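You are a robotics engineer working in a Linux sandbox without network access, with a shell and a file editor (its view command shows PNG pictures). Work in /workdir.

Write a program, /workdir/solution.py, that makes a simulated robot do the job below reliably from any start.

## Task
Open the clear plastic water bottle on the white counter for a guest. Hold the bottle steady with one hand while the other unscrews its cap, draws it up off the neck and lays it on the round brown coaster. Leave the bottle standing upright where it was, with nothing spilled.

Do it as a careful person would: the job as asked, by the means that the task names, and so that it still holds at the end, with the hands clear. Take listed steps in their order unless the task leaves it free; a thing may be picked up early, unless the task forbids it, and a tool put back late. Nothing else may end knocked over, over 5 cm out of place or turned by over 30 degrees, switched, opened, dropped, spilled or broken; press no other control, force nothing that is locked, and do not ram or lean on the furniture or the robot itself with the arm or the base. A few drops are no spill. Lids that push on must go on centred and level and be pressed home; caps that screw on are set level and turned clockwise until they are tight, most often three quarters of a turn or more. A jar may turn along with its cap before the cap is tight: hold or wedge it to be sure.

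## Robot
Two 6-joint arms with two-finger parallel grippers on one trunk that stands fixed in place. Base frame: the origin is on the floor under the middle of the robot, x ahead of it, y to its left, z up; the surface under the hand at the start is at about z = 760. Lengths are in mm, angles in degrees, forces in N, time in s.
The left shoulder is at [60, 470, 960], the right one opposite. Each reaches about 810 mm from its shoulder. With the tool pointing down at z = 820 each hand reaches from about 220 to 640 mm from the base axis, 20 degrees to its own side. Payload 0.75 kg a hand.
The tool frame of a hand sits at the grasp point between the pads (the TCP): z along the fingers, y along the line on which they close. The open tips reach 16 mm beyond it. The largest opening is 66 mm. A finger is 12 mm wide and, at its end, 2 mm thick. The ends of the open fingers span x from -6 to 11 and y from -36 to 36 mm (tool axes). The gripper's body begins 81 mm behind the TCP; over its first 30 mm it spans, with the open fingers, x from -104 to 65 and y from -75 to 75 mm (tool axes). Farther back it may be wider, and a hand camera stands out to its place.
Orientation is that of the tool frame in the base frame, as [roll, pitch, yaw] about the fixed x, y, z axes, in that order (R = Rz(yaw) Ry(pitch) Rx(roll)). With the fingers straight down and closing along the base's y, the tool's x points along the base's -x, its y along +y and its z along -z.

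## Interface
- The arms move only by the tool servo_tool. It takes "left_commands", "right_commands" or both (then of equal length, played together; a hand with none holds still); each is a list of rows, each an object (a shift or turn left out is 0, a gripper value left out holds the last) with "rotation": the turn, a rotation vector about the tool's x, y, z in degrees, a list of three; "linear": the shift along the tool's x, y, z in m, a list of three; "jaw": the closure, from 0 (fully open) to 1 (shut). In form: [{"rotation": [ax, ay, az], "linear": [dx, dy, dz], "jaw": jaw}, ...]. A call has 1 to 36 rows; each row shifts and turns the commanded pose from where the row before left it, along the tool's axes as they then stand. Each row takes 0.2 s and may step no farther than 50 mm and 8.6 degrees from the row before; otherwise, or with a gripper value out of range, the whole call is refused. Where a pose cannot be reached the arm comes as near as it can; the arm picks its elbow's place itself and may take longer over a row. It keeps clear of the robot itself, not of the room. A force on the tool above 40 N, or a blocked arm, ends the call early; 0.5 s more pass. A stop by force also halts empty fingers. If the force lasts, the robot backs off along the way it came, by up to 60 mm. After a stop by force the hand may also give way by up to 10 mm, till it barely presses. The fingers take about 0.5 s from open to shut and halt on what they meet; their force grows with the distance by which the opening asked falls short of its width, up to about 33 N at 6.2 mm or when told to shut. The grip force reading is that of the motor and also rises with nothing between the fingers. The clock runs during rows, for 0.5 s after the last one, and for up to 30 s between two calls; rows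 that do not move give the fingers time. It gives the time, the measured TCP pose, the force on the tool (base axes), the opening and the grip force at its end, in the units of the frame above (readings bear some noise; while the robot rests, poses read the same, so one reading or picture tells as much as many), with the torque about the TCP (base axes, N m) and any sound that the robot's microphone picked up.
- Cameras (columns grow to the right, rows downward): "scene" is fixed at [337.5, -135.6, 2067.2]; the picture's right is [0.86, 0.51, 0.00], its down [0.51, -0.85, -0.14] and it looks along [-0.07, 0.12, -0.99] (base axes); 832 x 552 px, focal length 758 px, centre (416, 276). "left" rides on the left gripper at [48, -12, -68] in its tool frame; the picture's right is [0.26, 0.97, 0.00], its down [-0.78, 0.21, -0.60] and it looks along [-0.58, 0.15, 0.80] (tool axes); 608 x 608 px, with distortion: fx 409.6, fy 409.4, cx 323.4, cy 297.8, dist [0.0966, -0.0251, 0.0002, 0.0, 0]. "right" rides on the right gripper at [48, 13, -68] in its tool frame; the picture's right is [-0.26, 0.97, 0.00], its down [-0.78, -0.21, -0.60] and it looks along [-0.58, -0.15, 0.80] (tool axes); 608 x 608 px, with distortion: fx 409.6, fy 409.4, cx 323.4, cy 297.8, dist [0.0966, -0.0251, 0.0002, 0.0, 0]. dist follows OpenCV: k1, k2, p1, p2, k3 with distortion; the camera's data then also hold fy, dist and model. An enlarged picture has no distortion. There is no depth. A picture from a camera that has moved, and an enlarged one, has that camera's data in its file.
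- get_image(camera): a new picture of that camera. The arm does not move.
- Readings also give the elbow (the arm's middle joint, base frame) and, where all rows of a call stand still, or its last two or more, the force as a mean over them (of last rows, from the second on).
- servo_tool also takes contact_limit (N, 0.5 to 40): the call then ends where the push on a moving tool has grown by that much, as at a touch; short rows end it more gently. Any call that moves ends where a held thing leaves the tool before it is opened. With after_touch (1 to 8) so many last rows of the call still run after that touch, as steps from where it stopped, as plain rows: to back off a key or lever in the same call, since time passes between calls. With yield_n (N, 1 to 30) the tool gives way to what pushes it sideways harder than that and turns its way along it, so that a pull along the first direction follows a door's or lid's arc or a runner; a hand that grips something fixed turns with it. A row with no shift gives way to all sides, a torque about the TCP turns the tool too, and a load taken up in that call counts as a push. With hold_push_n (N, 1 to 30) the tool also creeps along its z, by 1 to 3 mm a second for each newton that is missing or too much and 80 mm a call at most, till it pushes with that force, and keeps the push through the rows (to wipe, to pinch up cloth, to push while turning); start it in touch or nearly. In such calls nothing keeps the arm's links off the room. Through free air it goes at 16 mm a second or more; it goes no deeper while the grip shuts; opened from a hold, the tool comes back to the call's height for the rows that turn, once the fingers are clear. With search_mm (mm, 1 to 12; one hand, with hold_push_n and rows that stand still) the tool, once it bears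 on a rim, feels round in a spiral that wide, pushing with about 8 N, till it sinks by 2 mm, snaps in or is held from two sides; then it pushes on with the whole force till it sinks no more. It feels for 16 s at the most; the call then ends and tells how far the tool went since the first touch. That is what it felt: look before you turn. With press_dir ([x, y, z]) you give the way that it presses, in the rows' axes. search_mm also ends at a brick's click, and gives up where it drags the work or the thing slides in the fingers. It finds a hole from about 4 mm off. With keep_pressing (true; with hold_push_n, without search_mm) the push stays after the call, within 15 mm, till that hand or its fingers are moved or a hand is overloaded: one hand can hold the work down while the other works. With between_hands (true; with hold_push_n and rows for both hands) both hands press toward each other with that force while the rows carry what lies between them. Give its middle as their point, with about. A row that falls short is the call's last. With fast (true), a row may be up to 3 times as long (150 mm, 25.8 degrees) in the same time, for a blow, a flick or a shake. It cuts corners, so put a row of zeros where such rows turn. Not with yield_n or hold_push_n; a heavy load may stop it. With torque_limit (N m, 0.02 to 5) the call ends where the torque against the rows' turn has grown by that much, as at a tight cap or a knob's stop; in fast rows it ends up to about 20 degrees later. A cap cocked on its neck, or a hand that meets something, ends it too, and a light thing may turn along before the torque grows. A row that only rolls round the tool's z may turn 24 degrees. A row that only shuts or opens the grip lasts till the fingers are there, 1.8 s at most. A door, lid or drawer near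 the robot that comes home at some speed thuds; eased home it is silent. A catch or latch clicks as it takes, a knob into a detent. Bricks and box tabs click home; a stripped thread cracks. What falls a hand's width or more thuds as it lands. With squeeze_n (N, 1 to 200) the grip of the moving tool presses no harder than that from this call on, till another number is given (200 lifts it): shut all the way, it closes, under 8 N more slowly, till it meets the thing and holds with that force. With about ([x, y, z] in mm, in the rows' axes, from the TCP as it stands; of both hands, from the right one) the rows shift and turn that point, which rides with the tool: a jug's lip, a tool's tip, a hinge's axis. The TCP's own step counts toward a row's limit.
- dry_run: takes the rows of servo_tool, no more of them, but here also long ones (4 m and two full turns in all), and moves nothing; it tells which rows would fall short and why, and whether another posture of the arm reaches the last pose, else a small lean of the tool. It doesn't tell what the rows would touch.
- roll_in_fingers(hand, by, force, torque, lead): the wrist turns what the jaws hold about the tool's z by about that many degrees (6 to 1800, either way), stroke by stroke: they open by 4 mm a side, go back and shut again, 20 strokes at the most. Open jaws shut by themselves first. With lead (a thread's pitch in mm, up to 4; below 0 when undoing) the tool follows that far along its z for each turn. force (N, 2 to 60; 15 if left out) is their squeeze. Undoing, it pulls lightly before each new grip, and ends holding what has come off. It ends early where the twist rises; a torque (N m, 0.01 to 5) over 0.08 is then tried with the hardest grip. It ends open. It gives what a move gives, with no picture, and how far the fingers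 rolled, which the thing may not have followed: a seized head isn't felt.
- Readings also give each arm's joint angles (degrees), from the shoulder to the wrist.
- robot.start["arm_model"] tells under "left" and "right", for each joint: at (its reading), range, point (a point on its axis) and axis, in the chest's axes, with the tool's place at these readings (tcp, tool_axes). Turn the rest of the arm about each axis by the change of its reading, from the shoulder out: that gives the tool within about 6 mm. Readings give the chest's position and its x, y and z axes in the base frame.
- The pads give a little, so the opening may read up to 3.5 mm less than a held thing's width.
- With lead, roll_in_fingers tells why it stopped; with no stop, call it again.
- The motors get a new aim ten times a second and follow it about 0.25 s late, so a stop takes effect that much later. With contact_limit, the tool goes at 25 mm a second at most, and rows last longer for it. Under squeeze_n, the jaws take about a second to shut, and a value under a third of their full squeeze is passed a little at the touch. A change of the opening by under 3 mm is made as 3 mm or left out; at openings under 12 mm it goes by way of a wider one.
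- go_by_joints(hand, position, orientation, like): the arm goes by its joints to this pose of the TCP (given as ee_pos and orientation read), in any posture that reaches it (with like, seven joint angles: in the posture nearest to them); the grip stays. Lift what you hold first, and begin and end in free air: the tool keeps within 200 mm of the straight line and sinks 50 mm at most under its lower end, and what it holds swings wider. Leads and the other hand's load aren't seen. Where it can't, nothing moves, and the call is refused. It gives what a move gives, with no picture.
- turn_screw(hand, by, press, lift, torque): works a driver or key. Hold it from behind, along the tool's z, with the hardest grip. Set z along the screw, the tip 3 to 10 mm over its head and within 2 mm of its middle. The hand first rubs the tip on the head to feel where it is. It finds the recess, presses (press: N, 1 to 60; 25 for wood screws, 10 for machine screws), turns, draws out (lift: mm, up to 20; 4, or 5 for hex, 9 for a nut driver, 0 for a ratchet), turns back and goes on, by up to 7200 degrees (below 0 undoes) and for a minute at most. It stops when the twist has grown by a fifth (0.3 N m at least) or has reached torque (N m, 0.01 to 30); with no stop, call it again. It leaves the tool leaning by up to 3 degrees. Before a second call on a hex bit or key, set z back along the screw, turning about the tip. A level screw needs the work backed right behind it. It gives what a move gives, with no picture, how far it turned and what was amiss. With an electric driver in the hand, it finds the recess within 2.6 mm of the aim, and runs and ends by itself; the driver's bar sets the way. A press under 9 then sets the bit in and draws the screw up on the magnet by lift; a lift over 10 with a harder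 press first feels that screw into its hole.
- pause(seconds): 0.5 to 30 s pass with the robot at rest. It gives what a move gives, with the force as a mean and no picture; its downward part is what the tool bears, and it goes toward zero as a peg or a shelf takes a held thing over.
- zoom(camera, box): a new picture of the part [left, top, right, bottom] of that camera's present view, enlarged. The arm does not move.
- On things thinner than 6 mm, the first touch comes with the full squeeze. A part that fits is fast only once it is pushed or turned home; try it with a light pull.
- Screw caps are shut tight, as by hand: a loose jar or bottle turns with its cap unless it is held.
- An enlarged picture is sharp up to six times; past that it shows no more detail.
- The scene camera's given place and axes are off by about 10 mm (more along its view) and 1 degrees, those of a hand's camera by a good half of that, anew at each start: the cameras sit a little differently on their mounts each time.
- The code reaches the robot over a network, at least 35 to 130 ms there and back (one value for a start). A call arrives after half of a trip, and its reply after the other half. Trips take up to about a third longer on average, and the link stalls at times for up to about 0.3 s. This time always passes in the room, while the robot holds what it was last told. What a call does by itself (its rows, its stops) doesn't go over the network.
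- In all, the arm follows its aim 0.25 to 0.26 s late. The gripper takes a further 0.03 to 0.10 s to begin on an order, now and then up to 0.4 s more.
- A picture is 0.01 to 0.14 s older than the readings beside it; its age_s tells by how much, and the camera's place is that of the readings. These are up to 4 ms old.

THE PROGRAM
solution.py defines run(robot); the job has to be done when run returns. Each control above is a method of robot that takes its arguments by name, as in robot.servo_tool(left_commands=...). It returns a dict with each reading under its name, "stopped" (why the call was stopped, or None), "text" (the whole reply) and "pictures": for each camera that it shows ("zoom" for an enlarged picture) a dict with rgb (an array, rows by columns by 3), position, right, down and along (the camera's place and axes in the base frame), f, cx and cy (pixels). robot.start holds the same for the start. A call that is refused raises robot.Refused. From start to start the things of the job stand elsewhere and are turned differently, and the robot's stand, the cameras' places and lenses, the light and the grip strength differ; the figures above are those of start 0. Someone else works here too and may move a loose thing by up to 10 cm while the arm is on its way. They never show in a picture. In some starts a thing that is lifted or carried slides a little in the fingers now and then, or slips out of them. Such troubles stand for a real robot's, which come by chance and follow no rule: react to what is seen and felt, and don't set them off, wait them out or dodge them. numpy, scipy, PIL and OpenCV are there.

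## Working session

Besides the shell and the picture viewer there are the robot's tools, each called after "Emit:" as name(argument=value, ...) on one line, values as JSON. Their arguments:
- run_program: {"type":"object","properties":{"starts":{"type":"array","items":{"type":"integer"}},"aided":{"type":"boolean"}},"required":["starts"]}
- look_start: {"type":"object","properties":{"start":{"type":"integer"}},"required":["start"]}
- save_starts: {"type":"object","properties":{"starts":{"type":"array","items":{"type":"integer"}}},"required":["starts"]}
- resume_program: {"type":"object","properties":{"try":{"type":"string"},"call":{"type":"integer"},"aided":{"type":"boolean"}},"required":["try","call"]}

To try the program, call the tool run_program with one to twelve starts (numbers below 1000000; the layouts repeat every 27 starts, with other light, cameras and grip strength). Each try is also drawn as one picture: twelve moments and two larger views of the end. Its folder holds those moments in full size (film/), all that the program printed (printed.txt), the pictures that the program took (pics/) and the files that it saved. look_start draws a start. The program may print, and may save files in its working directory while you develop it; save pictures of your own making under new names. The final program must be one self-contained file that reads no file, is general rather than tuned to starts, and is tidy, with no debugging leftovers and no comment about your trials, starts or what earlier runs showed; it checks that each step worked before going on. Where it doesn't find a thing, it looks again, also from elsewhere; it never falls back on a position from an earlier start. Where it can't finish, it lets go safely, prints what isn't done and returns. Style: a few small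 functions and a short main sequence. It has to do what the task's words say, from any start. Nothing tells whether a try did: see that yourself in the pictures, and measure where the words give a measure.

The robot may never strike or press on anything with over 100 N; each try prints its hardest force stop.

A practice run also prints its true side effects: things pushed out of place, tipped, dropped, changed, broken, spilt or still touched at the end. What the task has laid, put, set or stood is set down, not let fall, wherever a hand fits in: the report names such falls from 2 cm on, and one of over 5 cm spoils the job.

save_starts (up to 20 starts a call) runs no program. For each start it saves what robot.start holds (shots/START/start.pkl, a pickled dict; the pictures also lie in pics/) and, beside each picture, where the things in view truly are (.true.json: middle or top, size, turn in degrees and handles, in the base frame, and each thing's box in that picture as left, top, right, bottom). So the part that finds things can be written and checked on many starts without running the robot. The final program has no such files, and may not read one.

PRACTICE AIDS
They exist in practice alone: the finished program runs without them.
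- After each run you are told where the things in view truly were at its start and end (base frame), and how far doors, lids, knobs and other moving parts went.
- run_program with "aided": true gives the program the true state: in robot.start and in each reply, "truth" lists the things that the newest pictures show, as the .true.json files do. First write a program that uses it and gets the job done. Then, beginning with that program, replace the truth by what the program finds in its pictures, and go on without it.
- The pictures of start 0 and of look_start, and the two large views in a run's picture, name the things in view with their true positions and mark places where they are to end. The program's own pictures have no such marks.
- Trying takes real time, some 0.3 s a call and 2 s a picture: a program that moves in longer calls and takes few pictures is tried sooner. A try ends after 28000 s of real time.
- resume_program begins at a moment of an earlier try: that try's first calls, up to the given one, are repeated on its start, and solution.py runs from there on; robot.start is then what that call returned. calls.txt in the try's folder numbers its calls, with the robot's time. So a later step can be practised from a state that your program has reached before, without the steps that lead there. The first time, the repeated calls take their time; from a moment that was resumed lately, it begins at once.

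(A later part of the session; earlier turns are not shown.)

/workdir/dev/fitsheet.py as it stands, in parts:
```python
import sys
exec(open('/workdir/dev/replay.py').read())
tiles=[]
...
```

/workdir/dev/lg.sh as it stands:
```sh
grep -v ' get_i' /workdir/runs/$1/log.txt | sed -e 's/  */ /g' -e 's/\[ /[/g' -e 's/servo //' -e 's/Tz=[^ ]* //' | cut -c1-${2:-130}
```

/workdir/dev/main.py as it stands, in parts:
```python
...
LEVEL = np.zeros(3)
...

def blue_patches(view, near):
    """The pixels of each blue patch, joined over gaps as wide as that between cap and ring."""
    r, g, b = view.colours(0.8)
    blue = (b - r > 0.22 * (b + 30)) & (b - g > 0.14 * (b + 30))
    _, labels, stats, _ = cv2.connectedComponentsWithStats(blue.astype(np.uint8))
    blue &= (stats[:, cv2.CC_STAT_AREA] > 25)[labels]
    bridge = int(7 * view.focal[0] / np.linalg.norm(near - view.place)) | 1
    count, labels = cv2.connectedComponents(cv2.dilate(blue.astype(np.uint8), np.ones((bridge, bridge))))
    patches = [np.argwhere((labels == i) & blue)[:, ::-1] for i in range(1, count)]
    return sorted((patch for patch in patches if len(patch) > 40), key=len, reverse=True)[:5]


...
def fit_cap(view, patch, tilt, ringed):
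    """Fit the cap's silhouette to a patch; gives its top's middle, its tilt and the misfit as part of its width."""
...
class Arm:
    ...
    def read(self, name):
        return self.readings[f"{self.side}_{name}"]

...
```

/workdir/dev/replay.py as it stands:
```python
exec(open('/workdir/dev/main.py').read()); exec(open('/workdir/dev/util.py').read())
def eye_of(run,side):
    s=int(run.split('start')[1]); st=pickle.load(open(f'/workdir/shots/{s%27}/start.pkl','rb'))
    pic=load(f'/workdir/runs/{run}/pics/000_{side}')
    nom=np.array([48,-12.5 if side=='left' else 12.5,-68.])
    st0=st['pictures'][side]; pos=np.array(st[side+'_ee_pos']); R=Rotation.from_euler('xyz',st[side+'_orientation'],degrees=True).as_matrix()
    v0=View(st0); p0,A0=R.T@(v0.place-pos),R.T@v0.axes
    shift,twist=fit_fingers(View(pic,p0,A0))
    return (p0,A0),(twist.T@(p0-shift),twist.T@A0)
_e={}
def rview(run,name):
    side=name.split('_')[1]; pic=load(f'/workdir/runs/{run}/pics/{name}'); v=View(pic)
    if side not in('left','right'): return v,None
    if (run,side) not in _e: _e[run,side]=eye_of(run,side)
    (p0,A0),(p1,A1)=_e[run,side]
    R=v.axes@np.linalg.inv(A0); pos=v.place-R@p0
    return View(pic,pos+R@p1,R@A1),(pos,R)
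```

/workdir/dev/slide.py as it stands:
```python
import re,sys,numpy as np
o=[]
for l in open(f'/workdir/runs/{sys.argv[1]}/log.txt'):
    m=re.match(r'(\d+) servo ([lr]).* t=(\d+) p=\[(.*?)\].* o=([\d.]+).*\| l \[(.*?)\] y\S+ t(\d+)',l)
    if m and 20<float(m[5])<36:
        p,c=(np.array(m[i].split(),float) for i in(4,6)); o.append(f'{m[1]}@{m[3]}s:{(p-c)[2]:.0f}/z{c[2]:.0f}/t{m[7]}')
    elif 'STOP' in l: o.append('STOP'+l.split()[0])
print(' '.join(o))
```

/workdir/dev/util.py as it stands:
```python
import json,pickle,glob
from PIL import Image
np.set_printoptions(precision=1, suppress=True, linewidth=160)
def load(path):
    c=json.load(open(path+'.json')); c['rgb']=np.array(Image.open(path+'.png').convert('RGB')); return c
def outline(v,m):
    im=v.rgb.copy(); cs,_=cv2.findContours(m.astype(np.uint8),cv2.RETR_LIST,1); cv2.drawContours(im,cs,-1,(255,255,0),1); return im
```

View /tmp/a.png

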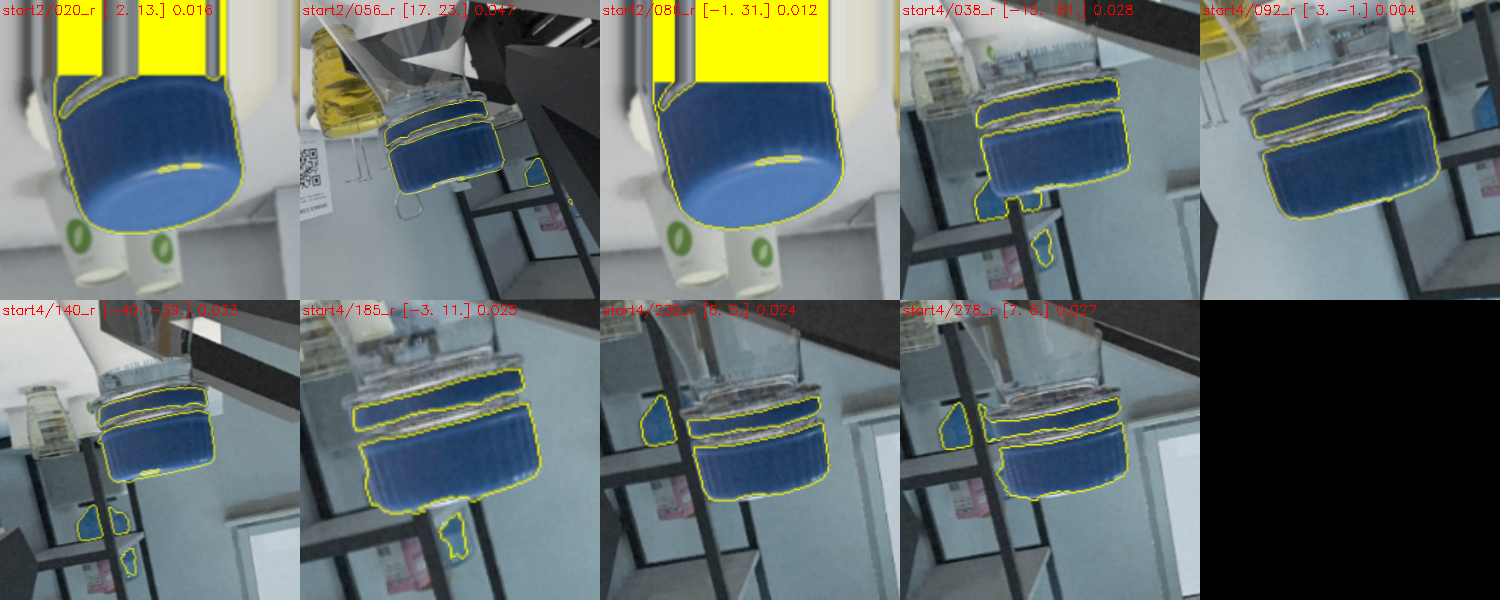

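```bash
cd /workdir; cat > /tmp/t8.py <<'E'
exec(open('dev/replay.py').read())
src=open('dev/main.py').read()
import re
f=re.search(r'def blue_patches.*?\n\n\n',src,re.S)[0].replace('(view, near)','(view, near, k)').replace('0.14 *','k *').replace('0.22 *','1.57 * k *'); exec(f)
for a in '013_start2/056_right 013_start4/038_right 013_start4/140_right 013_start4/185_right 013_start4/230_right 013_start4/278_right 013_start0/077_right 013_start0/016_left 013_start0/173_right 012_start15/016_left 012_start15/022_right'.split():
    run,n=a.split('/')
    try: v,(pos,R)=rview(run,n)
    except Exception as e: continue
    o=a[4:]
    for k in (.14,.19,.24,.29):
        ps=blue_patches(v,pos+R[:,2]*30,k)
        if not ps: o+=' | none'; continue
        top,tilt,e=fit_cap(v,ps[0],LEVEL,pos[2]>900); o+=f' | {R.T@(top-pos)} {tilt[:2].round()} {e:.3f}'
    print(o)
E
python /tmp/t8.py; sh dev/lg.sh 013_start17 150 | grep -v -e fit_ -e find_ -e zoom | sed 's/| w [^|]*//' | awk '/way_down/{p=1} p' | head -14; grep plan_sw runs/013_start17/log.txt | head -1;  python dev/slide.py 013_start17
```

```text
start2/056_right | [-15.8  16.  -13.6] [17. 23.] 0.047 | [-30.9  15.1  10.6] [3. 1.] 0.005 | [-32.4  15.4  12.4] [3. 0.] 0.006 | [-37.8  16.8  18.7] [ 2. -1.] 0.013
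start4/038_right | [-29.3 -22.3  60.1] [-15.  61.] 0.028 | [-14.4  -5.8  32.8] [-12. -33.] 0.032 | [-16.9 -10.5  40.3] [-3. -7.] 0.029 | [-31.2 -11.   75.2] [-18.  -1.] 0.044
start4/140_right | [ 3.7  5.1 11.7] [-40. -39.] 0.033 | [ 1.2  2.3 16.5] [-31. -31.] 0.036 | [-11.   -6.3  66.3] [ 3. -1.] 0.008 | [-17.1  -5.2  82.8] [-3. -9.] 0.043
start4/185_right | [-34.5 -16.9  60.4] [-3. 11.] 0.025 | [-32.2 -16.8  63.4] [-3. 10.] 0.016 | [-33.5 -16.9  66.8] [-5. 11.] 0.016 | [-39.3 -15.6  79.8] [ -3. -13.] 0.043
start4/230_right | [-15.  -14.7  38.2] [6. 5.] 0.024 | [-17.1 -15.3  42.5] [5. 5.] 0.025 | [-19.4 -16.   47.5] [4. 6.] 0.024 | [-40.3 -22.1  85.1] [2. 2.] 0.012
start4/278_right | [ -9.  -10.5  28.2] [7. 6.] 0.027 | [ -7.  -10.8  26.6] [9. 9.] 0.027 | [ -8.8 -11.4  30.3] [ 9. 10.] 0.026 | [-42.  -17.6  89.3] [1. 1.] 0.014
start0/077_right | [-1.1 -0.9  8.9] [ 1. -8.] 0.005 | [-1.5 -1.   9.6] [ 2. -8.] 0.008 | [-2.3 -1.5 11. ] [ 4. -7.] 0.017 | [-3.8 -1.6 12.5] [ 2. -4.] 0.019
start0/016_left | [-52.7   0.2   1.6] [1. 4.] 0.004 | [-55.3   0.3   3. ] [1. 2.] 0.005 | [-61.8   0.5   6.4] [ 1. -1.] 0.010 | [-222.9   19.    94.7] [ 0. 28.] 0.014
start0/173_right | [-0.8  2.   8.2] [ 1. -0.] 0.013 | [-1.4  1.8  9.3] [1. 0.] 0.019 | [-10.2   0.6  17.1] [-4. 20.] 0.020 | [-11.1   0.2  18.5] [-2. 23.] 0.020
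start15/016_left | [-49.5   3.7  36.8] [0. 1.] 0.003 | [-50.9   3.9  38.4] [0. 1.] 0.004 | [-55.6   4.5  42.5] [-3. -1.] 0.006 | [-59.5   5.1  47.1] [-1. -2.] 0.012
start15/022_right | [ 0.3 -8.5 77.3] [ 6. -1.] 0.005 | [-0.2 -8.8 79.2] [ 6. -1.] 0.006 | [ -1.9 -10.   84. ] [10. -0.] 0.014 | [-6.6 -9.5 91.1] [ 1. 10.] 0.023
 # way_down None
70 dry_r rx8 | l [314 183 1039] y-177 t1 every row is in reach
 # way_down (24.7, 40)
71 rx14 t=109 p=[266.4 -96.3 1042.3] F=[6 14 1] o=30.4 g=32.2 | l [269 -90 1035] y104 t20 
72 rx7 t=111 p=[267.9 -98.3 891.4] F=[-1 4 6] o=30.4 g=32.0 | l [266 -86 882] y105 t20 
73 rx5 t=112 p=[344.1 -71.3 798.8] F=[-6 -10 5] o=30.4 g=32.8 | l [341 -59 788] y106 t22 
74 rx10 hold_push_n=2 t=115 p=[344.9 -71.5 784. ] F=[-6 -9 7] o=30.4 g=32.8 | l [341 -59 774] y106 t22 
75 rx5 hold_push_n=2 t=116 p=[345.6 -70.4 782.4] F=[-8 -14 9] o=30.4 g=32.9 | l [342 -57 772] y106 t21 
76 rx2 jaw=0.35 t=118 p=[344.9 -71. 781.8] F=[-2 -2 0] o=43.4 g=0.1 
77 rx4 t=120 p=[343.6 -71.9 804.9] F=[5 8 -9] o=43.4 g=0.1 
78 rx2 jaw=0.00 t=122 p=[342.3 -73.2 803.6] F=[-1 -1 1] o=66.0 g=0.1 
79 rx8 t=124 p=[307. -86.7 898.1] F=[6 13 -5] o=66.0 g=0.0 
80 rx8 t=126 p=[302.7 -83.7 1082.9] F=[-1 0 -10] o=66.0 g=0.0 
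81 go_by right t=128 p=[399.3 -468.8 1026.2] F=[16 1 3] o=66.0 g=0.0 
   # plan_swing (55, [ 32.7  50.2  67.7  85.2 102.7])
38@40s:4/z970/t0 39@44s:14/z971/t1 40@48s:16/z971/t1 46@57s:4/z971/t1 47@61s:14/z972/t1 48@65s:15/z972/t1 54@74s:4/z972/t1 55@78s:15/z973/t1 56@82s:15/z973/t1 66@95s:3/z973/t1 67@99s:14/z974/t1 68@103s:15/z1012/t2 69@105s:15/z1039/t1 71@109s:7/z1035/t20 72@111s:9/z882/t20 73@112s:11/z788/t22 74@115s:10/z774/t22 75@116s:10/z772/t21
```

```bash
cd /workdir && cat dev/main.py
```

```text
"""Open the water bottle: one hand steadies it while the other unscrews the cap and lays it on the coaster.

Lengths are in mm and angles in degrees, in the base frame. The arms are soft and their readings are off, so each
grasp is aimed with the hand's own camera, whose place is first measured against the fingertips that it shows.
"""
import warnings

import cv2
import numpy as np
from scipy.ndimage import map_coordinates
from scipy.optimize import least_squares
from scipy.spatial.transform import Rotation

UP = np.array([0.0, 0.0, 1.0])
LEVEL = np.zeros(3)
COUNTER_Z = 760.0
COASTER_Z, COASTER_RADIUS = COUNTER_Z + 6, 50.0
CAP_HEIGHT = 13.0
BOTTLE_TOP_Z, LOOSE_TOP_Z = COUNTER_Z + 216, COUNTER_Z + 16
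CARRY_Z, CLEAR_Z = BOTTLE_TOP_Z + 65, BOTTLE_TOP_Z + 115
WORK_AREA = np.array([[180.0, -480.0], [780.0, 480.0]])
# Outlines as (radius, height from the cap's top); the ring stays on the neck.
CAP = [(13.3, 0.0), (15.0, -0.9), (15.6, -2.5), (15.8, -CAP_HEIGHT)]
RING = [(15.9, -15.0), (15.9, -19.3)]
HOLD_DEPTH = 51.0  # the bottle's body is too wide for the jaws, so it is held by its shoulder
TIP, WRIST, REACH = 16.0, 200.0, 588.0
LOOKOUTS = [(280, 330, -40), (440, 280, -100), (230, 130, 0)]  # x, y and azimuth for the left hand
ANGLES = np.radians(np.arange(0, 360, 7.5))
COMPASS = np.column_stack([np.cos(ANGLES), np.sin(ANGLES)])


class Trouble(Exception):
    """A step did not work."""


# ---- Geometry ----

def heading(azimuth):
    return np.array([np.cos(np.radians(azimuth)), np.sin(np.radians(azimuth)), 0.0])


def turn(degrees):
    return Rotation.from_rotvec(degrees, degrees=True).as_matrix()


def apart(one, other):
    return np.linalg.norm((one - other)[:2])


def at_height(point, z):
    return np.array([point[0], point[1], z])


def tool_axes(azimuth, lean):
    """Fingers that lean from straight down toward the azimuth and close along a level line."""
    z = heading(azimuth) * np.sin(np.radians(lean)) - UP * np.cos(np.radians(lean))
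    y = heading(azimuth + 90)
    return np.column_stack([np.cross(y, z), y, z])


def grip_pose(top, tilt, azimuth, lean, back=0.0):
    """The pose with the fingertips on the sides of a cap, or that far back along the fingers."""
    axes = tool_axes(azimuth, lean)
    offset = -9.5 * UP + 5 * np.sin(np.radians(lean)) * (heading(azimuth) + UP) - (TIP + back) * axes[:, 2]
    return top + turn(tilt) @ offset, turn(tilt) @ axes


# ---- Pictures ----

class View:
    """A picture with its camera's place and axes."""

    def __init__(self, picture, place=None, axes=None):
        self.picture, self.rgb = picture, picture["rgb"]
        self.place = np.array(picture["position"]) if place is None else place
        self.axes = np.column_stack([picture[k] for k in ("right", "down", "along")]) if axes is None else axes
        self.focal = np.array([picture["f"], picture.get("fy", picture["f"])])
        self.centre = np.array([picture["cx"], picture["cy"]])
        self.k1, self.k2 = picture.get("dist", (0, 0))[:2]

    def stretch(self, flat):
        r2 = np.minimum((flat ** 2).sum(-1, keepdims=True), 2)
        return 1 + self.k1 * r2 + self.k2 * r2 ** 2

    def pixels(self, points):
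        local = (points - self.place) @ self.axes
        flat = local[..., :2] / np.maximum(local[..., 2:], 1)
        return flat * self.stretch(flat) * self.focal + self.centre

    def rays(self, pixels):
        flat = seen = (pixels - self.centre) / self.focal
        for _ in range(6):
            flat = seen / self.stretch(flat)
        ways = flat @ self.axes.T[:2] + self.axes[:, 2]
        return ways / np.linalg.norm(ways, axis=-1, keepdims=True)

    def colours(self, blur):
        """Red, green and blue with the camera's colour cast taken out."""
        rgb = cv2.GaussianBlur(self.rgb.astype(np.float32), (0, 0), blur)
        some = rgb[::4, ::4].reshape(-1, 3)
        grey = some[(some.min(1) > 0.7 * some.max(1)) & (some.max(1) > 50) & (some.max(1) < 250)]
        if len(grey) > 100:
            rgb /= np.median(grey / grey.mean(1, keepdims=True), 0)
        return rgb.transpose(2, 0, 1)


def sample(image, pixels):
    return map_coordinates(image, [pixels[..., 1], pixels[..., 0]], order=1, mode="nearest")


def finger_outline():
    """Points on the edges of the open fingertips and the edges' directions, in tool axes."""
    near, far = np.array([5.1, 33.45, 16.35]), np.array([-5.1, 33.1, 15.8])
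    back, tip = np.linspace(2, 30, 10), np.linspace(0.25, 0.85, 5)
    edges = [(near, np.array([0.2, 0.43, -1]), back, -1), (near, far - near, tip, 1),
             (far, np.array([-0.343, 0.09, -1]), back, 1)]
    points, ways = [], []
    for side in (-1, 1):
        for start, way, steps, sense in edges:
            points += [(start + way * t) * [1, side, 1] for t in steps]
            ways += [way * [1, side, 1] * sense * side / np.linalg.norm(way)] * len(steps)
    return np.array(points), np.array(ways)


def fit_fingers(view):
    """The shift and turn that bring the fingertips' outline onto their picture; the view is in tool axes."""
    grey = np.log(cv2.GaussianBlur(view.rgb.mean(2).astype(np.float32), (0, 0), 1) + 15)
    points, ways = finger_outline()
    along = view.pixels(points + ways) - view.pixels(points)
    out = along[:, ::-1] * [-1, 1] / np.linalg.norm(along, axis=1, keepdims=True)
    shifts = np.stack(np.meshgrid(*[np.arange(-19.5, 20, 1.5)] * 3), -1).reshape(-1, 1, 3)
    tried = view.pixels(points + shifts)
    contrast = np.clip(sample(grey, tried + 6 * out) - sample(grey, tried - 6 * out), -0.4, 0.4)
    error = np.append(shifts[contrast.mean(1).argmax(), 0], LEVEL)

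    def drawn(e):
        return view.pixels(points @ turn(e[3:]).T + e[:3])

    for span in (9, 4):
        line = drawn(error)[:, None] + np.arange(-span, span, 0.25)[:, None] * out[:, None]
        step = np.exp(sample(grey, line + out[:, None])) - np.exp(sample(grey, line - out[:, None]))
        edge, sharp = line[np.arange(len(line)), step.argmax(1)], step.max(1) > 5
        error = least_squares(lambda e: np.append(((drawn(e) - edge) * out).sum(1) * sharp, 2 * e[3:]),
                              error, loss="cauchy").x
    return error[:3], turn(error[3:])


def blue_patches(view, near):
    """The pixels of each blue patch, joined over gaps as wide as that between cap and ring."""
    r, g, b = view.colours(0.8)
    blue = (b - r > 0.22 * (b + 30)) & (b - g > 0.14 * (b + 30))
    _, labels, stats, _ = cv2.connectedComponentsWithStats(blue.astype(np.uint8))
    blue &= (stats[:, cv2.CC_STAT_AREA] > 25)[labels]
    bridge = int(7 * view.focal[0] / np.linalg.norm(near - view.place)) | 1
    count, labels = cv2.connectedComponents(cv2.dilate(blue.astype(np.uint8), np.ones((bridge, bridge))))
    patches = [np.argwhere((labels == i) & blue)[:, ::-1] for i in range(1, count)]
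    return sorted((patch for patch in patches if len(patch) > 40), key=len, reverse=True)[:5]


def lathe(outline):
    return np.vstack([np.column_stack([r * COMPASS, np.full(len(COMPASS), z)]) for r, z in outline])


def fit_cap(view, patch, tilt, ringed):
    """Fit the cap's silhouette to a patch; gives its top's middle, its tilt and the misfit as part of its width."""
    hull = cv2.convexHull(patch.astype(np.int32))[:, 0].astype(float)
    extent = (hull @ COMPASS.T).max(0)
    width = (extent[:24] + extent[24:]).max()
    cap, ring = lathe(CAP), lathe(RING) if ringed else np.zeros((0, 3))
    ray = view.rays(hull.mean(0))
    guess = view.place + ray * view.focal[0] * 35 / width
    down = view.pixels(guess - UP) - view.pixels(guess)
    counts = (ray[2] < 0.05) | (COMPASS @ down < 0.15 * np.linalg.norm(down))  # from below, the bottle veils the ring

    def misfit(x):
        body = np.vstack([cap, ring - UP * x[5]]) @ turn([x[3], x[4], 0]).T + x[:3]
        return np.r_[((view.pixels(body) @ COMPASS.T).max(0) - extent) * counts, (x[3:5] - tilt[:2]) / 2, x[5] / 3]

    x, bounds = np.r_[guess + 8 * UP, tilt[:2], 0], ([-np.inf] * 5 + [-1.5], np.inf)
    for loss in ("linear", "soft_l1"):
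        x = least_squares(misfit, x, bounds=bounds, loss=loss, f_scale=0.7).x
    return x[:3], np.append(x[3:5], 0), np.abs(misfit(x)[:-3]).sum() / counts.sum() / width


def find_cap(view):
    """The cap's top, on the bottle or lying loose, or None."""
    found = []
    for patch in blue_patches(view, at_height(WORK_AREA.mean(0), BOTTLE_TOP_Z)):
        solid = len(patch) > 0.7 * cv2.contourArea(cv2.convexHull(patch.astype(np.int32)))
        for z in (BOTTLE_TOP_Z, LOOSE_TOP_Z) if solid else ():
            top, _, misfit = fit_cap(view, patch, LEVEL, z == BOTTLE_TOP_Z)
            place = view.place + (top - view.place) * (z - view.place[2]) / (top[2] - view.place[2])
            inside = (WORK_AREA[0] < place[:2]).all() and (place[:2] < WORK_AREA[1]).all()
            if inside and misfit < 0.035 and abs(top[2] - z) < 90:
                found.append((misfit, place))
    return min(found, key=lambda f: f[0])[1] if found else None


def fit_rim(view, pixels, guess):
    """Fit the coaster's circle to edge pixels; gives its middle and the part of the rim that they bear out."""
    def on_plane(x):
        axes = turn([x[3], x[4], 0])
        eye, ways = (view.place - x[:3]) @ axes, rays @ axes
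        return (eye - ways * eye[2] / np.minimum(ways[:, 2:], -0.01))[:, :2]

    def misfit(x):
        prior = np.append((x[2] - COASTER_Z) / 15, x[3:] / 4) * np.sqrt(len(rays) / 100)
        return np.append(np.linalg.norm(on_plane(x), axis=1) - COASTER_RADIUS, prior)

    x, rays = np.append(guess, [0, 0]), view.rays(pixels)
    rays = rays[np.linalg.norm(on_plane(x), axis=1) < COASTER_RADIUS + 30]
    for scale in (5, 1.5):
        x = least_squares(misfit, x, loss="cauchy", f_scale=scale).x
    rim = on_plane(x)[np.abs(misfit(x)[:-3]) < 2.5]
    return x[:3], len(np.unique(np.arctan2(*rim.T) // np.radians(10))) / 36


def find_coaster(view, least_match=1.35):
    """The middle of the cork disc on the plain counter, or None. A whole disc matches by 1.7."""
    r, g, b = view.colours(1.4)
    cork = (r > 50) & (b < 0.76 * r) & (b > 0.36 * r) & (g < 0.9 * r) & (g > 0.66 * r)
    plain = (r > 75) & (b > 0.82 * r) & (b < 1.25 * r)
    grid = np.stack(np.meshgrid(*[np.arange(*span, 4) for span in WORK_AREA.T], COASTER_Z), -1)[:, :, 0]
    plan = cv2.remap(cork.astype(np.float32) - plain, view.pixels(grid).astype(np.float32), None, cv2.INTER_LINEAR)
    beyond = 4 * np.hypot(*np.mgrid[-17:18, -17:18]) - COASTER_RADIUS
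    disc, surround = beyond < -4, (beyond > 4) & (beyond < 18)
    match = cv2.filter2D(plan, -1, disc / disc.sum() - 0.7 * surround / surround.sum(), borderType=cv2.BORDER_CONSTANT)
    if match.max() < least_match:
        return None
    edge = cork & (cv2.erode(cork.astype(np.uint8), None) == 0) & (cv2.dilate(plain.astype(np.uint8), np.ones((7, 7))) > 0)
    middle, rim_seen = fit_rim(view, np.argwhere(edge)[:, ::-1], grid.reshape(-1, 3)[match.argmax()])
    return middle if rim_seen > 0.4 and abs(middle[2] - COASTER_Z) < 60 else None


# ---- An arm ----

class Arm:
    """One arm with its camera. Its aim is the commanded pose, which the soft arm trails."""

    def __init__(self, robot, side, readings):
        self.robot, self.side, self.readings = robot, side, readings
        self.sign = 1 if side == "left" else -1
        self.shoulder = np.add(readings["arm_model"][side]["point"][1], readings["chest position"])
        self.aim = self.home = pos, axes = self.pose
        self.home_joints = self.read("joint angles")
        self.tilt = LEVEL  # how far from upright things seem to this arm
        view = View(readings["pictures"][side])
        view = View(view.picture, axes.T @ (view.place - pos), axes.T @ view.axes)
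        shift, twist = fit_fingers(view)
        self.eye = twist.T @ (view.place - shift), twist.T @ view.axes

    def read(self, name):
        return self.readings[f"{self.side}_{name}"]

    @property
    def pose(self):
        axes = Rotation.from_euler("xyz", self.read("orientation"), degrees=True).as_matrix()
        return np.array(self.read("ee_pos")), axes

    def look(self):
        picture = self.robot.get_image(camera=self.side)["pictures"][self.side]
        pos, axes = self.pose
        return View(picture, pos + axes @ self.eye[0], axes @ self.eye[1])

    def bearing(self, point):
        return np.degrees(np.arctan2(*(point - self.shoulder)[1::-1]))

    def reaches(self, pos, axes):
        return np.linalg.norm(pos - WRIST * axes[:, 2] - self.shoulder) < REACH

    def rows(self, aims, step, spin):
        rows = []
        for (pos, axes), (goal, facing) in zip([self.aim] + aims, aims):
            twist = Rotation.from_matrix(axes.T @ facing).as_rotvec(degrees=True)
            count = int(max(np.linalg.norm(goal - pos) / step, np.linalg.norm(twist) / spin)) + 1
            for i in range(count):
                shift = (axes @ turn(twist * i / count)).T @ (goal - pos) / count
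                rows.append({"linear": (shift / 1000).tolist(), "rotation": (twist / count).tolist()})
        return rows

    def can_follow(self, aims):
        reply = self.robot.dry_run(**{f"{self.side}_commands": self.rows(aims, 80, 30)})
        return "fall short" not in reply["text"]

    def play(self, rows, **options):
        for first in range(0, len(rows), 36):
            self.readings.update(self.robot.servo_tool(**{f"{self.side}_commands": rows[first:first + 36]}, **options))
            if self.readings["stopped"]:
                self.aim = self.pose
                raise Trouble(f"the {self.side} arm was stopped ({self.readings['stopped']})")

    def follow(self, aims, step=25, spin=6):
        self.play(self.rows(aims, step, spin))
        self.aim = aims[-1]

    def aim_for(self, pos, axes):
        """The aim that gives this pose if the arm trails as it does now."""
        now, facing = self.pose
        return self.aim[0] + pos - now, axes @ facing.T @ self.aim[1]

    def move(self, pos, axes):
        self.follow([self.aim_for(pos, axes)])

    def come_in(self, pos, axes):
        """Go to a pose with a run-up along the fingers, so that the joints' friction always acts alike."""
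        pos, axes = self.aim_for(pos, axes)
        self.follow([(pos - 25 * axes[:, 2], axes), (pos, axes)], step=10)

    def back_off(self, back, up=0):
        """Rise, then draw back along the fingers."""
        pos, axes = self.aim
        self.follow([(pos + up * UP, axes), (pos + up * UP - back * axes[:, 2], axes)], step=15)

    def rise_to(self, z):
        pos, axes = self.pose
        if pos[2] < z - 10:
            self.move(at_height(pos, z), axes)

    def creep(self, way, seconds):
        """Push lightly along a direction; gives how far the hand went."""
        before = self.pose[0]
        self.play([{}] * int(5 * seconds), hold_push_n=2, press_dir=(self.pose[1].T @ way).tolist())
        return (self.pose[0] - before) @ way

    def jaws(self, closure):
        self.play([{"jaw": closure}, {}])

    def swing_to(self, pos, axes, like):
        with warnings.catch_warnings():
            warnings.simplefilter("ignore")  # a level hand is at gimbal lock, which does no harm
            angles = Rotation.from_matrix(axes).as_euler("xyz", degrees=True).tolist()
        self.readings.update(self.robot.go_by_joints(hand=self.side, position=pos.tolist(), orientation=angles, like=like))
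        self.aim = pos, axes

    def holds_cap(self):
        return 26 < self.read("opening") < 36

    def withdraw(self):
        """Let go, draw back and return to where the arm started."""
        if self.aim is not self.home:
            self.jaws(0)
            if self.pose[0][2] < CARRY_Z:
                self.back_off(70, up=35)
            self.rise_to(CLEAR_Z)
            self.swing_to(*self.home, self.home_joints)
            self.aim, self.tilt = self.home, LEVEL


# ---- Looking for things ----

def scene_view(robot):
    return View(robot.get_image(camera="scene")["pictures"]["scene"])


def close_ups(robot, scene):
    """An enlarged view of each blue patch that the scene camera shows."""
    size = np.array(scene.rgb.shape[1::-1])
    for patch in blue_patches(scene, at_height(WORK_AREA.mean(0), BOTTLE_TOP_Z)):
        corner = np.clip(patch.mean(0) - size / 10, 0, size * 0.8)
        box = np.append(corner, corner + size / 5).astype(int).tolist()
        yield View(robot.zoom(camera="scene", box=box)["pictures"]["zoom"])


def sightings(robot, arms):
    """(cap, coaster) as each camera shows them, first from here and then with the hands at their lookouts."""
    for lookout in [None] + LOOKOUTS:
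        for arm in arms if lookout else ():
            x, y, azimuth = lookout
            arm.move(np.array([x, y * arm.sign, CLEAR_Z]), tool_axes(azimuth * arm.sign, 0))
        scene = scene_view(robot)
        yield next((cap for cap in map(find_cap, close_ups(robot, scene)) if cap is not None), None), find_coaster(scene)
        for arm in arms:
            view = arm.look()
            yield find_cap(view), find_coaster(view)


def survey(robot, arms):
    """The cap's top and the coaster's middle; for a loose cap from one camera if any shows both."""
    cap = coaster = None
    for seen_cap, seen_coaster in sightings(robot, arms):
        if seen_cap is not None and seen_coaster is not None:
            return seen_cap, seen_coaster
        cap = seen_cap if cap is None else cap
        coaster = seen_coaster if coaster is None else coaster
        if cap is not None and coaster is not None and cap[2] == BOTTLE_TOP_Z:
            break
    if cap is None or coaster is None:
        raise Trouble(f"no camera shows the {'cap' if cap is None else 'coaster'}")
    return cap, coaster


def sight_cap(arm, near, slack):
    """The cap's top as this hand's camera shows it, no farther than slack from where it is expected."""
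    view, ringed = arm.look(), near[2] > (BOTTLE_TOP_Z + COUNTER_Z) / 2
    for patch in blue_patches(view, near):
        top, tilt, misfit = fit_cap(view, patch, arm.tilt, ringed)
        if misfit < (0.015 if ringed else 0.025) and np.linalg.norm(top - near) < slack and np.abs(tilt).max() < 14:
            arm.tilt = tilt
            return top
    raise Trouble("the cap is not where it was seen before")


def close_in(arm, cap, pose_at, tolerance):
    """Come in to pose_at(cap) till the camera shows the hand there, then shut the jaws."""
    for _ in range(6):
        arm.come_in(*pose_at(cap))
        cap = sight_cap(arm, cap, 20)
        pos, axes = pose_at(cap)
        miss = (np.abs(axes.T @ (pos - arm.pose[0])) / tolerance).max()
        if miss < 1:
            break
    if miss > 2.5:
        raise Trouble(f"the {arm.side} hand does not settle at its grip")
    arm.jaws(1)
    return cap


# ---- Opening the bottle ----

def share_out(arms, cap, coaster):
    """(holder, turner): the hand on the coaster's side turns the cap unless the other reaches far better."""
    def stretch(arm):
        crosses = arm.sign * (coaster[1] - cap[1]) < 0
        return max(apart(cap, arm.shoulder), apart(coaster, arm.shoulder)) + 200 * crosses

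    return sorted(arms, key=stretch, reverse=True)


def plan_swing(turner, cap, holder_azimuth):
    """The least lean that lets the hand swing well round the cap clear of the holder, and the swing's azimuths."""
    clear = [a for a in turner.bearing(cap) + np.arange(-40, 41, 5) if abs(a - holder_azimuth) > 75]
    swings = {lean: [a for a in clear if turner.reaches(*grip_pose(cap, LEVEL, a, lean))] for lean in range(30, 80, 5)}
    lean = max(swings, key=lambda lean: min(len(swings[lean]), 14))
    if len(swings[lean]) < 5:
        raise Trouble("the cap is out of reach")
    return lean, np.linspace(swings[lean][0], swings[lean][-1], 5)


def hold_bottle(holder, turner, cap):
    """Take the bottle by its shoulder with a level hand; gives that hand's azimuth and the cap as the turner sees it."""
    azimuth = holder.bearing(cap) - 12 * holder.sign
    level = tool_axes(azimuth, 90)
    holder.swing_to(at_height(cap - 130 * heading(azimuth), CLEAR_Z), level, [abs(azimuth), 0, 0, 135, 0, -55, 0])
    for slack in (170, 30):
        lean, swing = plan_swing(turner, cap, azimuth)
        turner.move(*grip_pose(at_height(cap, BOTTLE_TOP_Z), LEVEL, swing[2], lean, 130))
        cap = sight_cap(turner, cap, slack)
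        if slack > 30:
            holder.move(at_height(cap - 100 * heading(azimuth), CLEAR_Z), level)
    holder.move(at_height(cap - 90 * heading(azimuth), BOTTLE_TOP_Z - 5), level)

    def pose_at(top, back=0):
        axes = turn(holder.tilt) @ level
        return top + HOLD_DEPTH * axes[:, 0] - back * axes[:, 2], axes

    top = sight_cap(holder, cap, 60)
    holder.come_in(*pose_at(top, 40))
    close_in(holder, sight_cap(holder, top, 25), pose_at, [3, 1.5, 4])
    if not 36 < holder.read("opening") < 54:
        raise Trouble("the bottle is not in the hand")
    return azimuth, cap


def rehearse(turner, cap, lean, swing):
    """Swing the open hand round above the cap and note the aims that keep it on the cap's axis."""
    for back in (70, 25):
        turner.move(*grip_pose(cap, turner.tilt, swing[0], lean, back))
        cap = sight_cap(turner, cap, 35)
    first = cap, turner.tilt
    aims = [turner.aim_for(*grip_pose(cap, turner.tilt, swing[0], lean))]
    for before, azimuth in zip(swing, swing[1:]):
        old, new = (grip_pose(cap, turner.tilt, a, lean, 25) for a in (before, azimuth))
        turner.follow([(turner.aim[0] + new[0] - old[0], new[1] @ old[1].T @ turner.aim[1])])
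        cap = sight_cap(turner, cap, 25)
        aims.append(turner.aim_for(*grip_pose(cap, turner.tilt, azimuth, lean)))
    return first, [(pos - aims[0][0], axes @ aims[0][1].T) for pos, axes in aims[1:]]


def unscrew(turner, cap, lean, swing):
    """Turn the cap stroke by stroke till a light pull draws it off the neck."""
    (cap, tilt), stroke = rehearse(turner, cap, lean, swing)
    for _ in range(int(800 / (swing[-1] - swing[0]))):
        turner.tilt = tilt
        turner.move(*grip_pose(cap, tilt, swing[0], lean, 30))
        cap = close_in(turner, cap, lambda top: grip_pose(top, tilt, swing[0], lean), 1.8)
        if turner.holds_cap():
            pos, axes = turner.aim
            turner.follow([(pos + shift, twist @ axes) for shift, twist in stroke], spin=4)
            if turner.creep(turn(tilt) @ UP, 3) > 9 and turner.holds_cap():
                turner.creep(turn(tilt) @ UP, 1.5)
                return
        turner.jaws(0)
        turner.back_off(25)
    raise Trouble("the cap does not come off")


# ---- Moving the cap ----

def way_down(arm, top, bottle, most_lean):
    """(azimuth, lean) with which the hand gets to a cap on the counter clear of the bottle and the robot, or None."""
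    ways = [(arm.bearing(top) + arm.sign * side, lean) for lean in (min(most_lean, 40), 20, 40)
            for side in (30, -30, 50, -50, 70, -70)]
    for azimuth, lean in ways:
        over, down = grip_pose(top, LEVEL, azimuth, lean, 130), grip_pose(top - 15 * UP, LEVEL, azimuth, lean)
        path = [(at_height(over[0], CARRY_Z), over[1]), over, down]
        clear = bottle is None or apart(bottle, top - 60 * heading(azimuth)) > 140
        if clear and arm.reaches(*down) and arm.can_follow(path):
            return azimuth, lean
    return None


def hover(arm, top, way):
    """Travel above the bottle's height, then come down to where the camera shows the spot."""
    pos, axes = grip_pose(top, LEVEL, *way, 130)
    arm.rise_to(CARRY_Z)
    arm.move(at_height(pos, CARRY_Z), axes)
    arm.move(pos, axes)


def pick_up(arms, cap, coaster, bottle):
    """Take a loose cap off the counter; gives the hand that has it and its lean."""
    for arm in sorted(arms, key=lambda arm: apart(coaster, arm.shoulder)):
        way = way_down(arm, cap, bottle, 30)
        if way:
            hover(arm, cap, way)
            cap = sight_cap(arm, cap, 70)
            arm.move(*grip_pose(cap, LEVEL, *way, 45))
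            close_in(arm, sight_cap(arm, cap, 30), lambda top: grip_pose(top, LEVEL, *way), 2.0)
            if not arm.holds_cap():
                raise Trouble("the loose cap is not in the hand")
            arm.back_off(60)
            return arm, way[1]
    raise Trouble("the loose cap is out of reach")


def set_down(arm, top, way):
    """Lower the cap till it bears on what is under it, and let go."""
    arm.move(*grip_pose(top + 20 * UP, LEVEL, *way))
    for seconds in (2, 1, 1, 1, 1):
        if arm.creep(-UP, seconds) < 2:
            break
    arm.jaws(0.35)
    arm.back_off(0, up=40)


def lay_cap(arm, lean, coaster, bottle):
    """Lay the cap on the coaster, or else on the counter where both hands reach it."""
    for _ in range(4):
        way = way_down(arm, coaster + CAP_HEIGHT * UP, bottle, lean)
        if way is None:
            break
        hover(arm, at_height(coaster, LOOSE_TOP_Z), way)
        for back in (80, None):
            seen = find_coaster(arm.look(), 0.9)
            if seen is None or apart(seen, coaster) > 50:
                break
            coaster = seen
            if back is None:
                return set_down(arm, coaster + CAP_HEIGHT * UP, way)
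            arm.move(*grip_pose(coaster + CAP_HEIGHT * UP, LEVEL, *way, back))
        if seen is None:
            seen = find_coaster(scene_view(arm.robot))
        coaster = coaster if seen is None else seen
    for spot in np.array([[350, -60, LOOSE_TOP_Z], [350, 60, LOOSE_TOP_Z], [450, 0, LOOSE_TOP_Z]]):
        way = way_down(arm, spot, bottle, lean)
        if way:
            hover(arm, spot, way)
            return set_down(arm, spot, way)
    raise Trouble("there is no way down for the cap")


def run(robot):
    readings = dict(robot.start)
    arms = [Arm(robot, side, readings) for side in ("left", "right")]
    bottle, problem = None, "it was not seen there"
    for _ in range(7):
        try:
            cap, coaster = survey(robot, arms)
            if cap[2] == BOTTLE_TOP_Z:
                holder, hand = share_out(arms, cap, coaster)
                azimuth, bottle = hold_bottle(holder, hand, cap)
                lean, swing = plan_swing(hand, bottle, azimuth)
                unscrew(hand, bottle, lean, swing)
            elif apart(cap, coaster) > COASTER_RADIUS - 14:
                hand, lean = pick_up(arms, cap, coaster, bottle)
            else:
                print("Done: the bottle is open and its cap lies on the coaster.")
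                return
            lay_cap(hand, lean, coaster, bottle)
        except (Trouble, robot.Refused) as trouble:
            problem = trouble
        for arm in sorted(arms, key=lambda arm: arm.pose[1][2, 2]):
            arm.withdraw()
    print(f"Not done: the cap is not on the coaster, as {problem}.")
```

```bash
cd /workdir && ls; ls dev; cat dev/mk.sh dev/spy.py dev/tail.py dev/lg.sh dev/replay.py dev/fitsheet.py dev/slide.py dev/picof.py dev/sheet.py
```

```text
dev
pics
runs
shots
solution.py
start0
base.py
coaster.py
e1.py
e2.py
e3.py
e4.py
e5.py
fing.py
fing2.py
fitsheet.py
lg.sh
lib.py
main.py
mk.sh
off.pkl
picof.py
reach.py
replay.py
sheet.py
slide.py
spy.py
tail.py
truth.pkl
util.py
cd /workdir; cat dev/main.py dev/spy.py dev/tail.py > solution.py


class Spy:
    def __init__(self, robot):
        self._r, self._f, self._n, self._pics = robot, open("log.txt", "w"), 0, []
        self.start, self.Refused = robot.start, robot.Refused
        np.set_printoptions(precision=1, suppress=True, linewidth=200)

    def note(self, *a):
        print("   #", *a, file=self._f, flush=True)

    def __getattr__(self, name):
        def call(**kw):
            self._n += 1
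            try:
                r = getattr(self._r, name)(**kw)
            except self.Refused as e:
                self.note("REFUSED", name, e)
                raise
            s = f"{self._n} {name[:5]} "
            for k, v in kw.items():
                s += f"{k[0]}x{len(v)}{' jaw=%.2f' % v[0]['jaw'] if 'jaw' in v[0] else ''} " if k.endswith("commands") else f"{v} " if k in ("camera", "hand") else "" if isinstance(v, list) else f"{k}={v} "
            for h in ("left", "right"):
                if (h + "_commands" in kw or kw.get("hand") == h) and h + "_ee_pos" in r:
                    s += f"t={r['time']:.0f} p={np.array(r[h + '_ee_pos'])} F={np.round(r[h + '_wrist_force']).astype(int)} Tz={r[h + '_torque'][2]} o={r[h + '_opening']} g={r[h + '_finger_force']} "
            for t in r.get("truth", []):
                if t["name"] in ("lid", "water bottle"):
                    s += f"| {t['name'][0]} {np.array(t['centre']).astype(int)} y{t['yaw']:.0f} t{t['tilt']} "
            if r.get("stopped"):
                s += f" STOP {r['stopped']}"
            extra = [l for l in r.get("text", "").split("\n") if l and not l.startswith(("time", "left_", "right_", "chest", "taken", "left joints", "right joints"))]
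            print(s, *extra, file=self._f, flush=True)
            return r
        return call


_run = run


def run(robot):
    spy = Spy(robot)
    def short(v):
        if isinstance(v, (tuple, list)): return '(' + ', '.join(short(x) for x in v) + ')'
        if isinstance(v, Arm): return v.side
        if isinstance(v, float): return f'{v:.3g}'
        return str(v)
    def wrap(name, show=lambda a, r: short(r)):
        f = globals()[name]
        def g(*a, **k):
            r = f(*a, **k); spy.note(name, show(a, r)); return r
        globals()[name] = g
    for n in ('fit_cap', 'find_cap', 'fit_rim', 'find_coaster', 'survey', 'share_out', 'plan_swing', 'way_down'): wrap(n)
    init = Trouble.__init__
    def tinit(self, m): spy.note('TROUBLE', m); print(f'[{spy._n}] trouble:', m); Exception.__init__(self, m)
    Trouble.__init__ = tinit
    _run(spy)
grep -v ' get_i' /workdir/runs/$1/log.txt | sed -e 's/  */ /g' -e 's/\[ /[/g' -e 's/servo //' -e 's/Tz=[^ ]* //' | cut -c1-${2:-130}
exec(open('/workdir/dev/main.py').read()); exec(open('/workdir/dev/util.py').read())
def eye_of(run,side):
    s=int(run.split('start')[1]); st=pickle.load(open(f'/workdir/shots/{s%27}/start.pkl','rb'))
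    pic=load(f'/workdir/runs/{run}/pics/000_{side}')
    nom=np.array([48,-12.5 if side=='left' else 12.5,-68.])
    st0=st['pictures'][side]; pos=np.array(st[side+'_ee_pos']); R=Rotation.from_euler('xyz',st[side+'_orientation'],degrees=True).as_matrix()
    v0=View(st0); p0,A0=R.T@(v0.place-pos),R.T@v0.axes
    shift,twist=fit_fingers(View(pic,p0,A0))
    return (p0,A0),(twist.T@(p0-shift),twist.T@A0)
_e={}
def rview(run,name):
    side=name.split('_')[1]; pic=load(f'/workdir/runs/{run}/pics/{name}'); v=View(pic)
    if side not in('left','right'): return v,None
    if (run,side) not in _e: _e[run,side]=eye_of(run,side)
    (p0,A0),(p1,A1)=_e[run,side]
    R=v.axes@np.linalg.inv(A0); pos=v.place-R@p0
    return View(pic,pos+R@p1,R@A1),(pos,R)
import sys
exec(open('/workdir/dev/replay.py').read())
tiles=[]
for a in sys.argv[2:]:
    run,n=a.split('/'); v,(pos,R)=rview(run,n)
    ps=blue_patches(v,pos+R[:,2]*30); b=ps[0]; top,tilt,e=fit_cap(v,b,LEVEL,pos[2]>930)
    im=(255*(v.rgb/255)**.7).astype(np.uint8); m=np.zeros(im.shape[:2],np.uint8); m[b[:,1],b[:,0]]=1
    cs,_=cv2.findContours(m,cv2.RETR_LIST,1); cv2.drawContours(im,cs,-1,(255,255,0),1)
    c=b.mean(0); r=int(np.ptp(b,axis=0).max()*.8)
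    t=cv2.resize(cv2.getRectSubPix(im,(2*r,2*r),(float(c[0]),float(c[1]))),(300,300))
    cv2.putText(t,f'{run[4:]}/{n[:5]} {tilt[:2].round()} {e:.3f}',(2,14),0,.45,(255,0,0),1); tiles.append(t)
k=int(sys.argv[1]); tiles+=[tiles[0]*0]*(-len(tiles)%k)
Image.fromarray(np.vstack([np.hstack(tiles[i:i+k]) for i in range(0,len(tiles),k)])).save('/tmp/a.png')
import re,sys,numpy as np
o=[]
for l in open(f'/workdir/runs/{sys.argv[1]}/log.txt'):
    m=re.match(r'(\d+) servo ([lr]).* t=(\d+) p=\[(.*?)\].* o=([\d.]+).*\| l \[(.*?)\] y\S+ t(\d+)',l)
    if m and 20<float(m[5])<36:
        p,c=(np.array(m[i].split(),float) for i in(4,6)); o.append(f'{m[1]}@{m[3]}s:{(p-c)[2]:.0f}/z{c[2]:.0f}/t{m[7]}')
    elif 'STOP' in l: o.append('STOP'+l.split()[0])
print(' '.join(o))
import sys,glob,json,re
# picture taken at each call that is followed by TROUBLE
run=sys.argv[1]; L=open(f'/workdir/runs/{run}/log.txt').read().split('\n')
pics=sorted(f for f in glob.glob(f'/workdir/runs/{run}/pics/*.png') if '/000_' not in f)
i=-1
for l in L:
    if re.match(r'\d+ (get_i|zoom)',l): i+=1
    if 'TROUBLE the cap is not where' in l: print(run+'/'+pics[i].split('/')[-1][:-4],end=' ')
import sys,glob
from PIL import Image, ImageDraw
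run,size,cols=sys.argv[1],int(sys.argv[2]),int(sys.argv[3])
fs=[f for k in sys.argv[4:] for f in sorted(glob.glob(f'runs/{run}/pics/{k}.png'))]
W=Image.new('RGB',(cols*size,-(-len(fs)//cols)*size))
for i,f in enumerate(fs):
    im=Image.open(f).convert('RGB'); im.thumbnail((size,size)); ImageDraw.Draw(im).text((3,3),f.split('/')[-1],fill=(255,255,0)); W.paste(im,(i%cols*size,i//cols*size))
W.save('/tmp/a.png')
```

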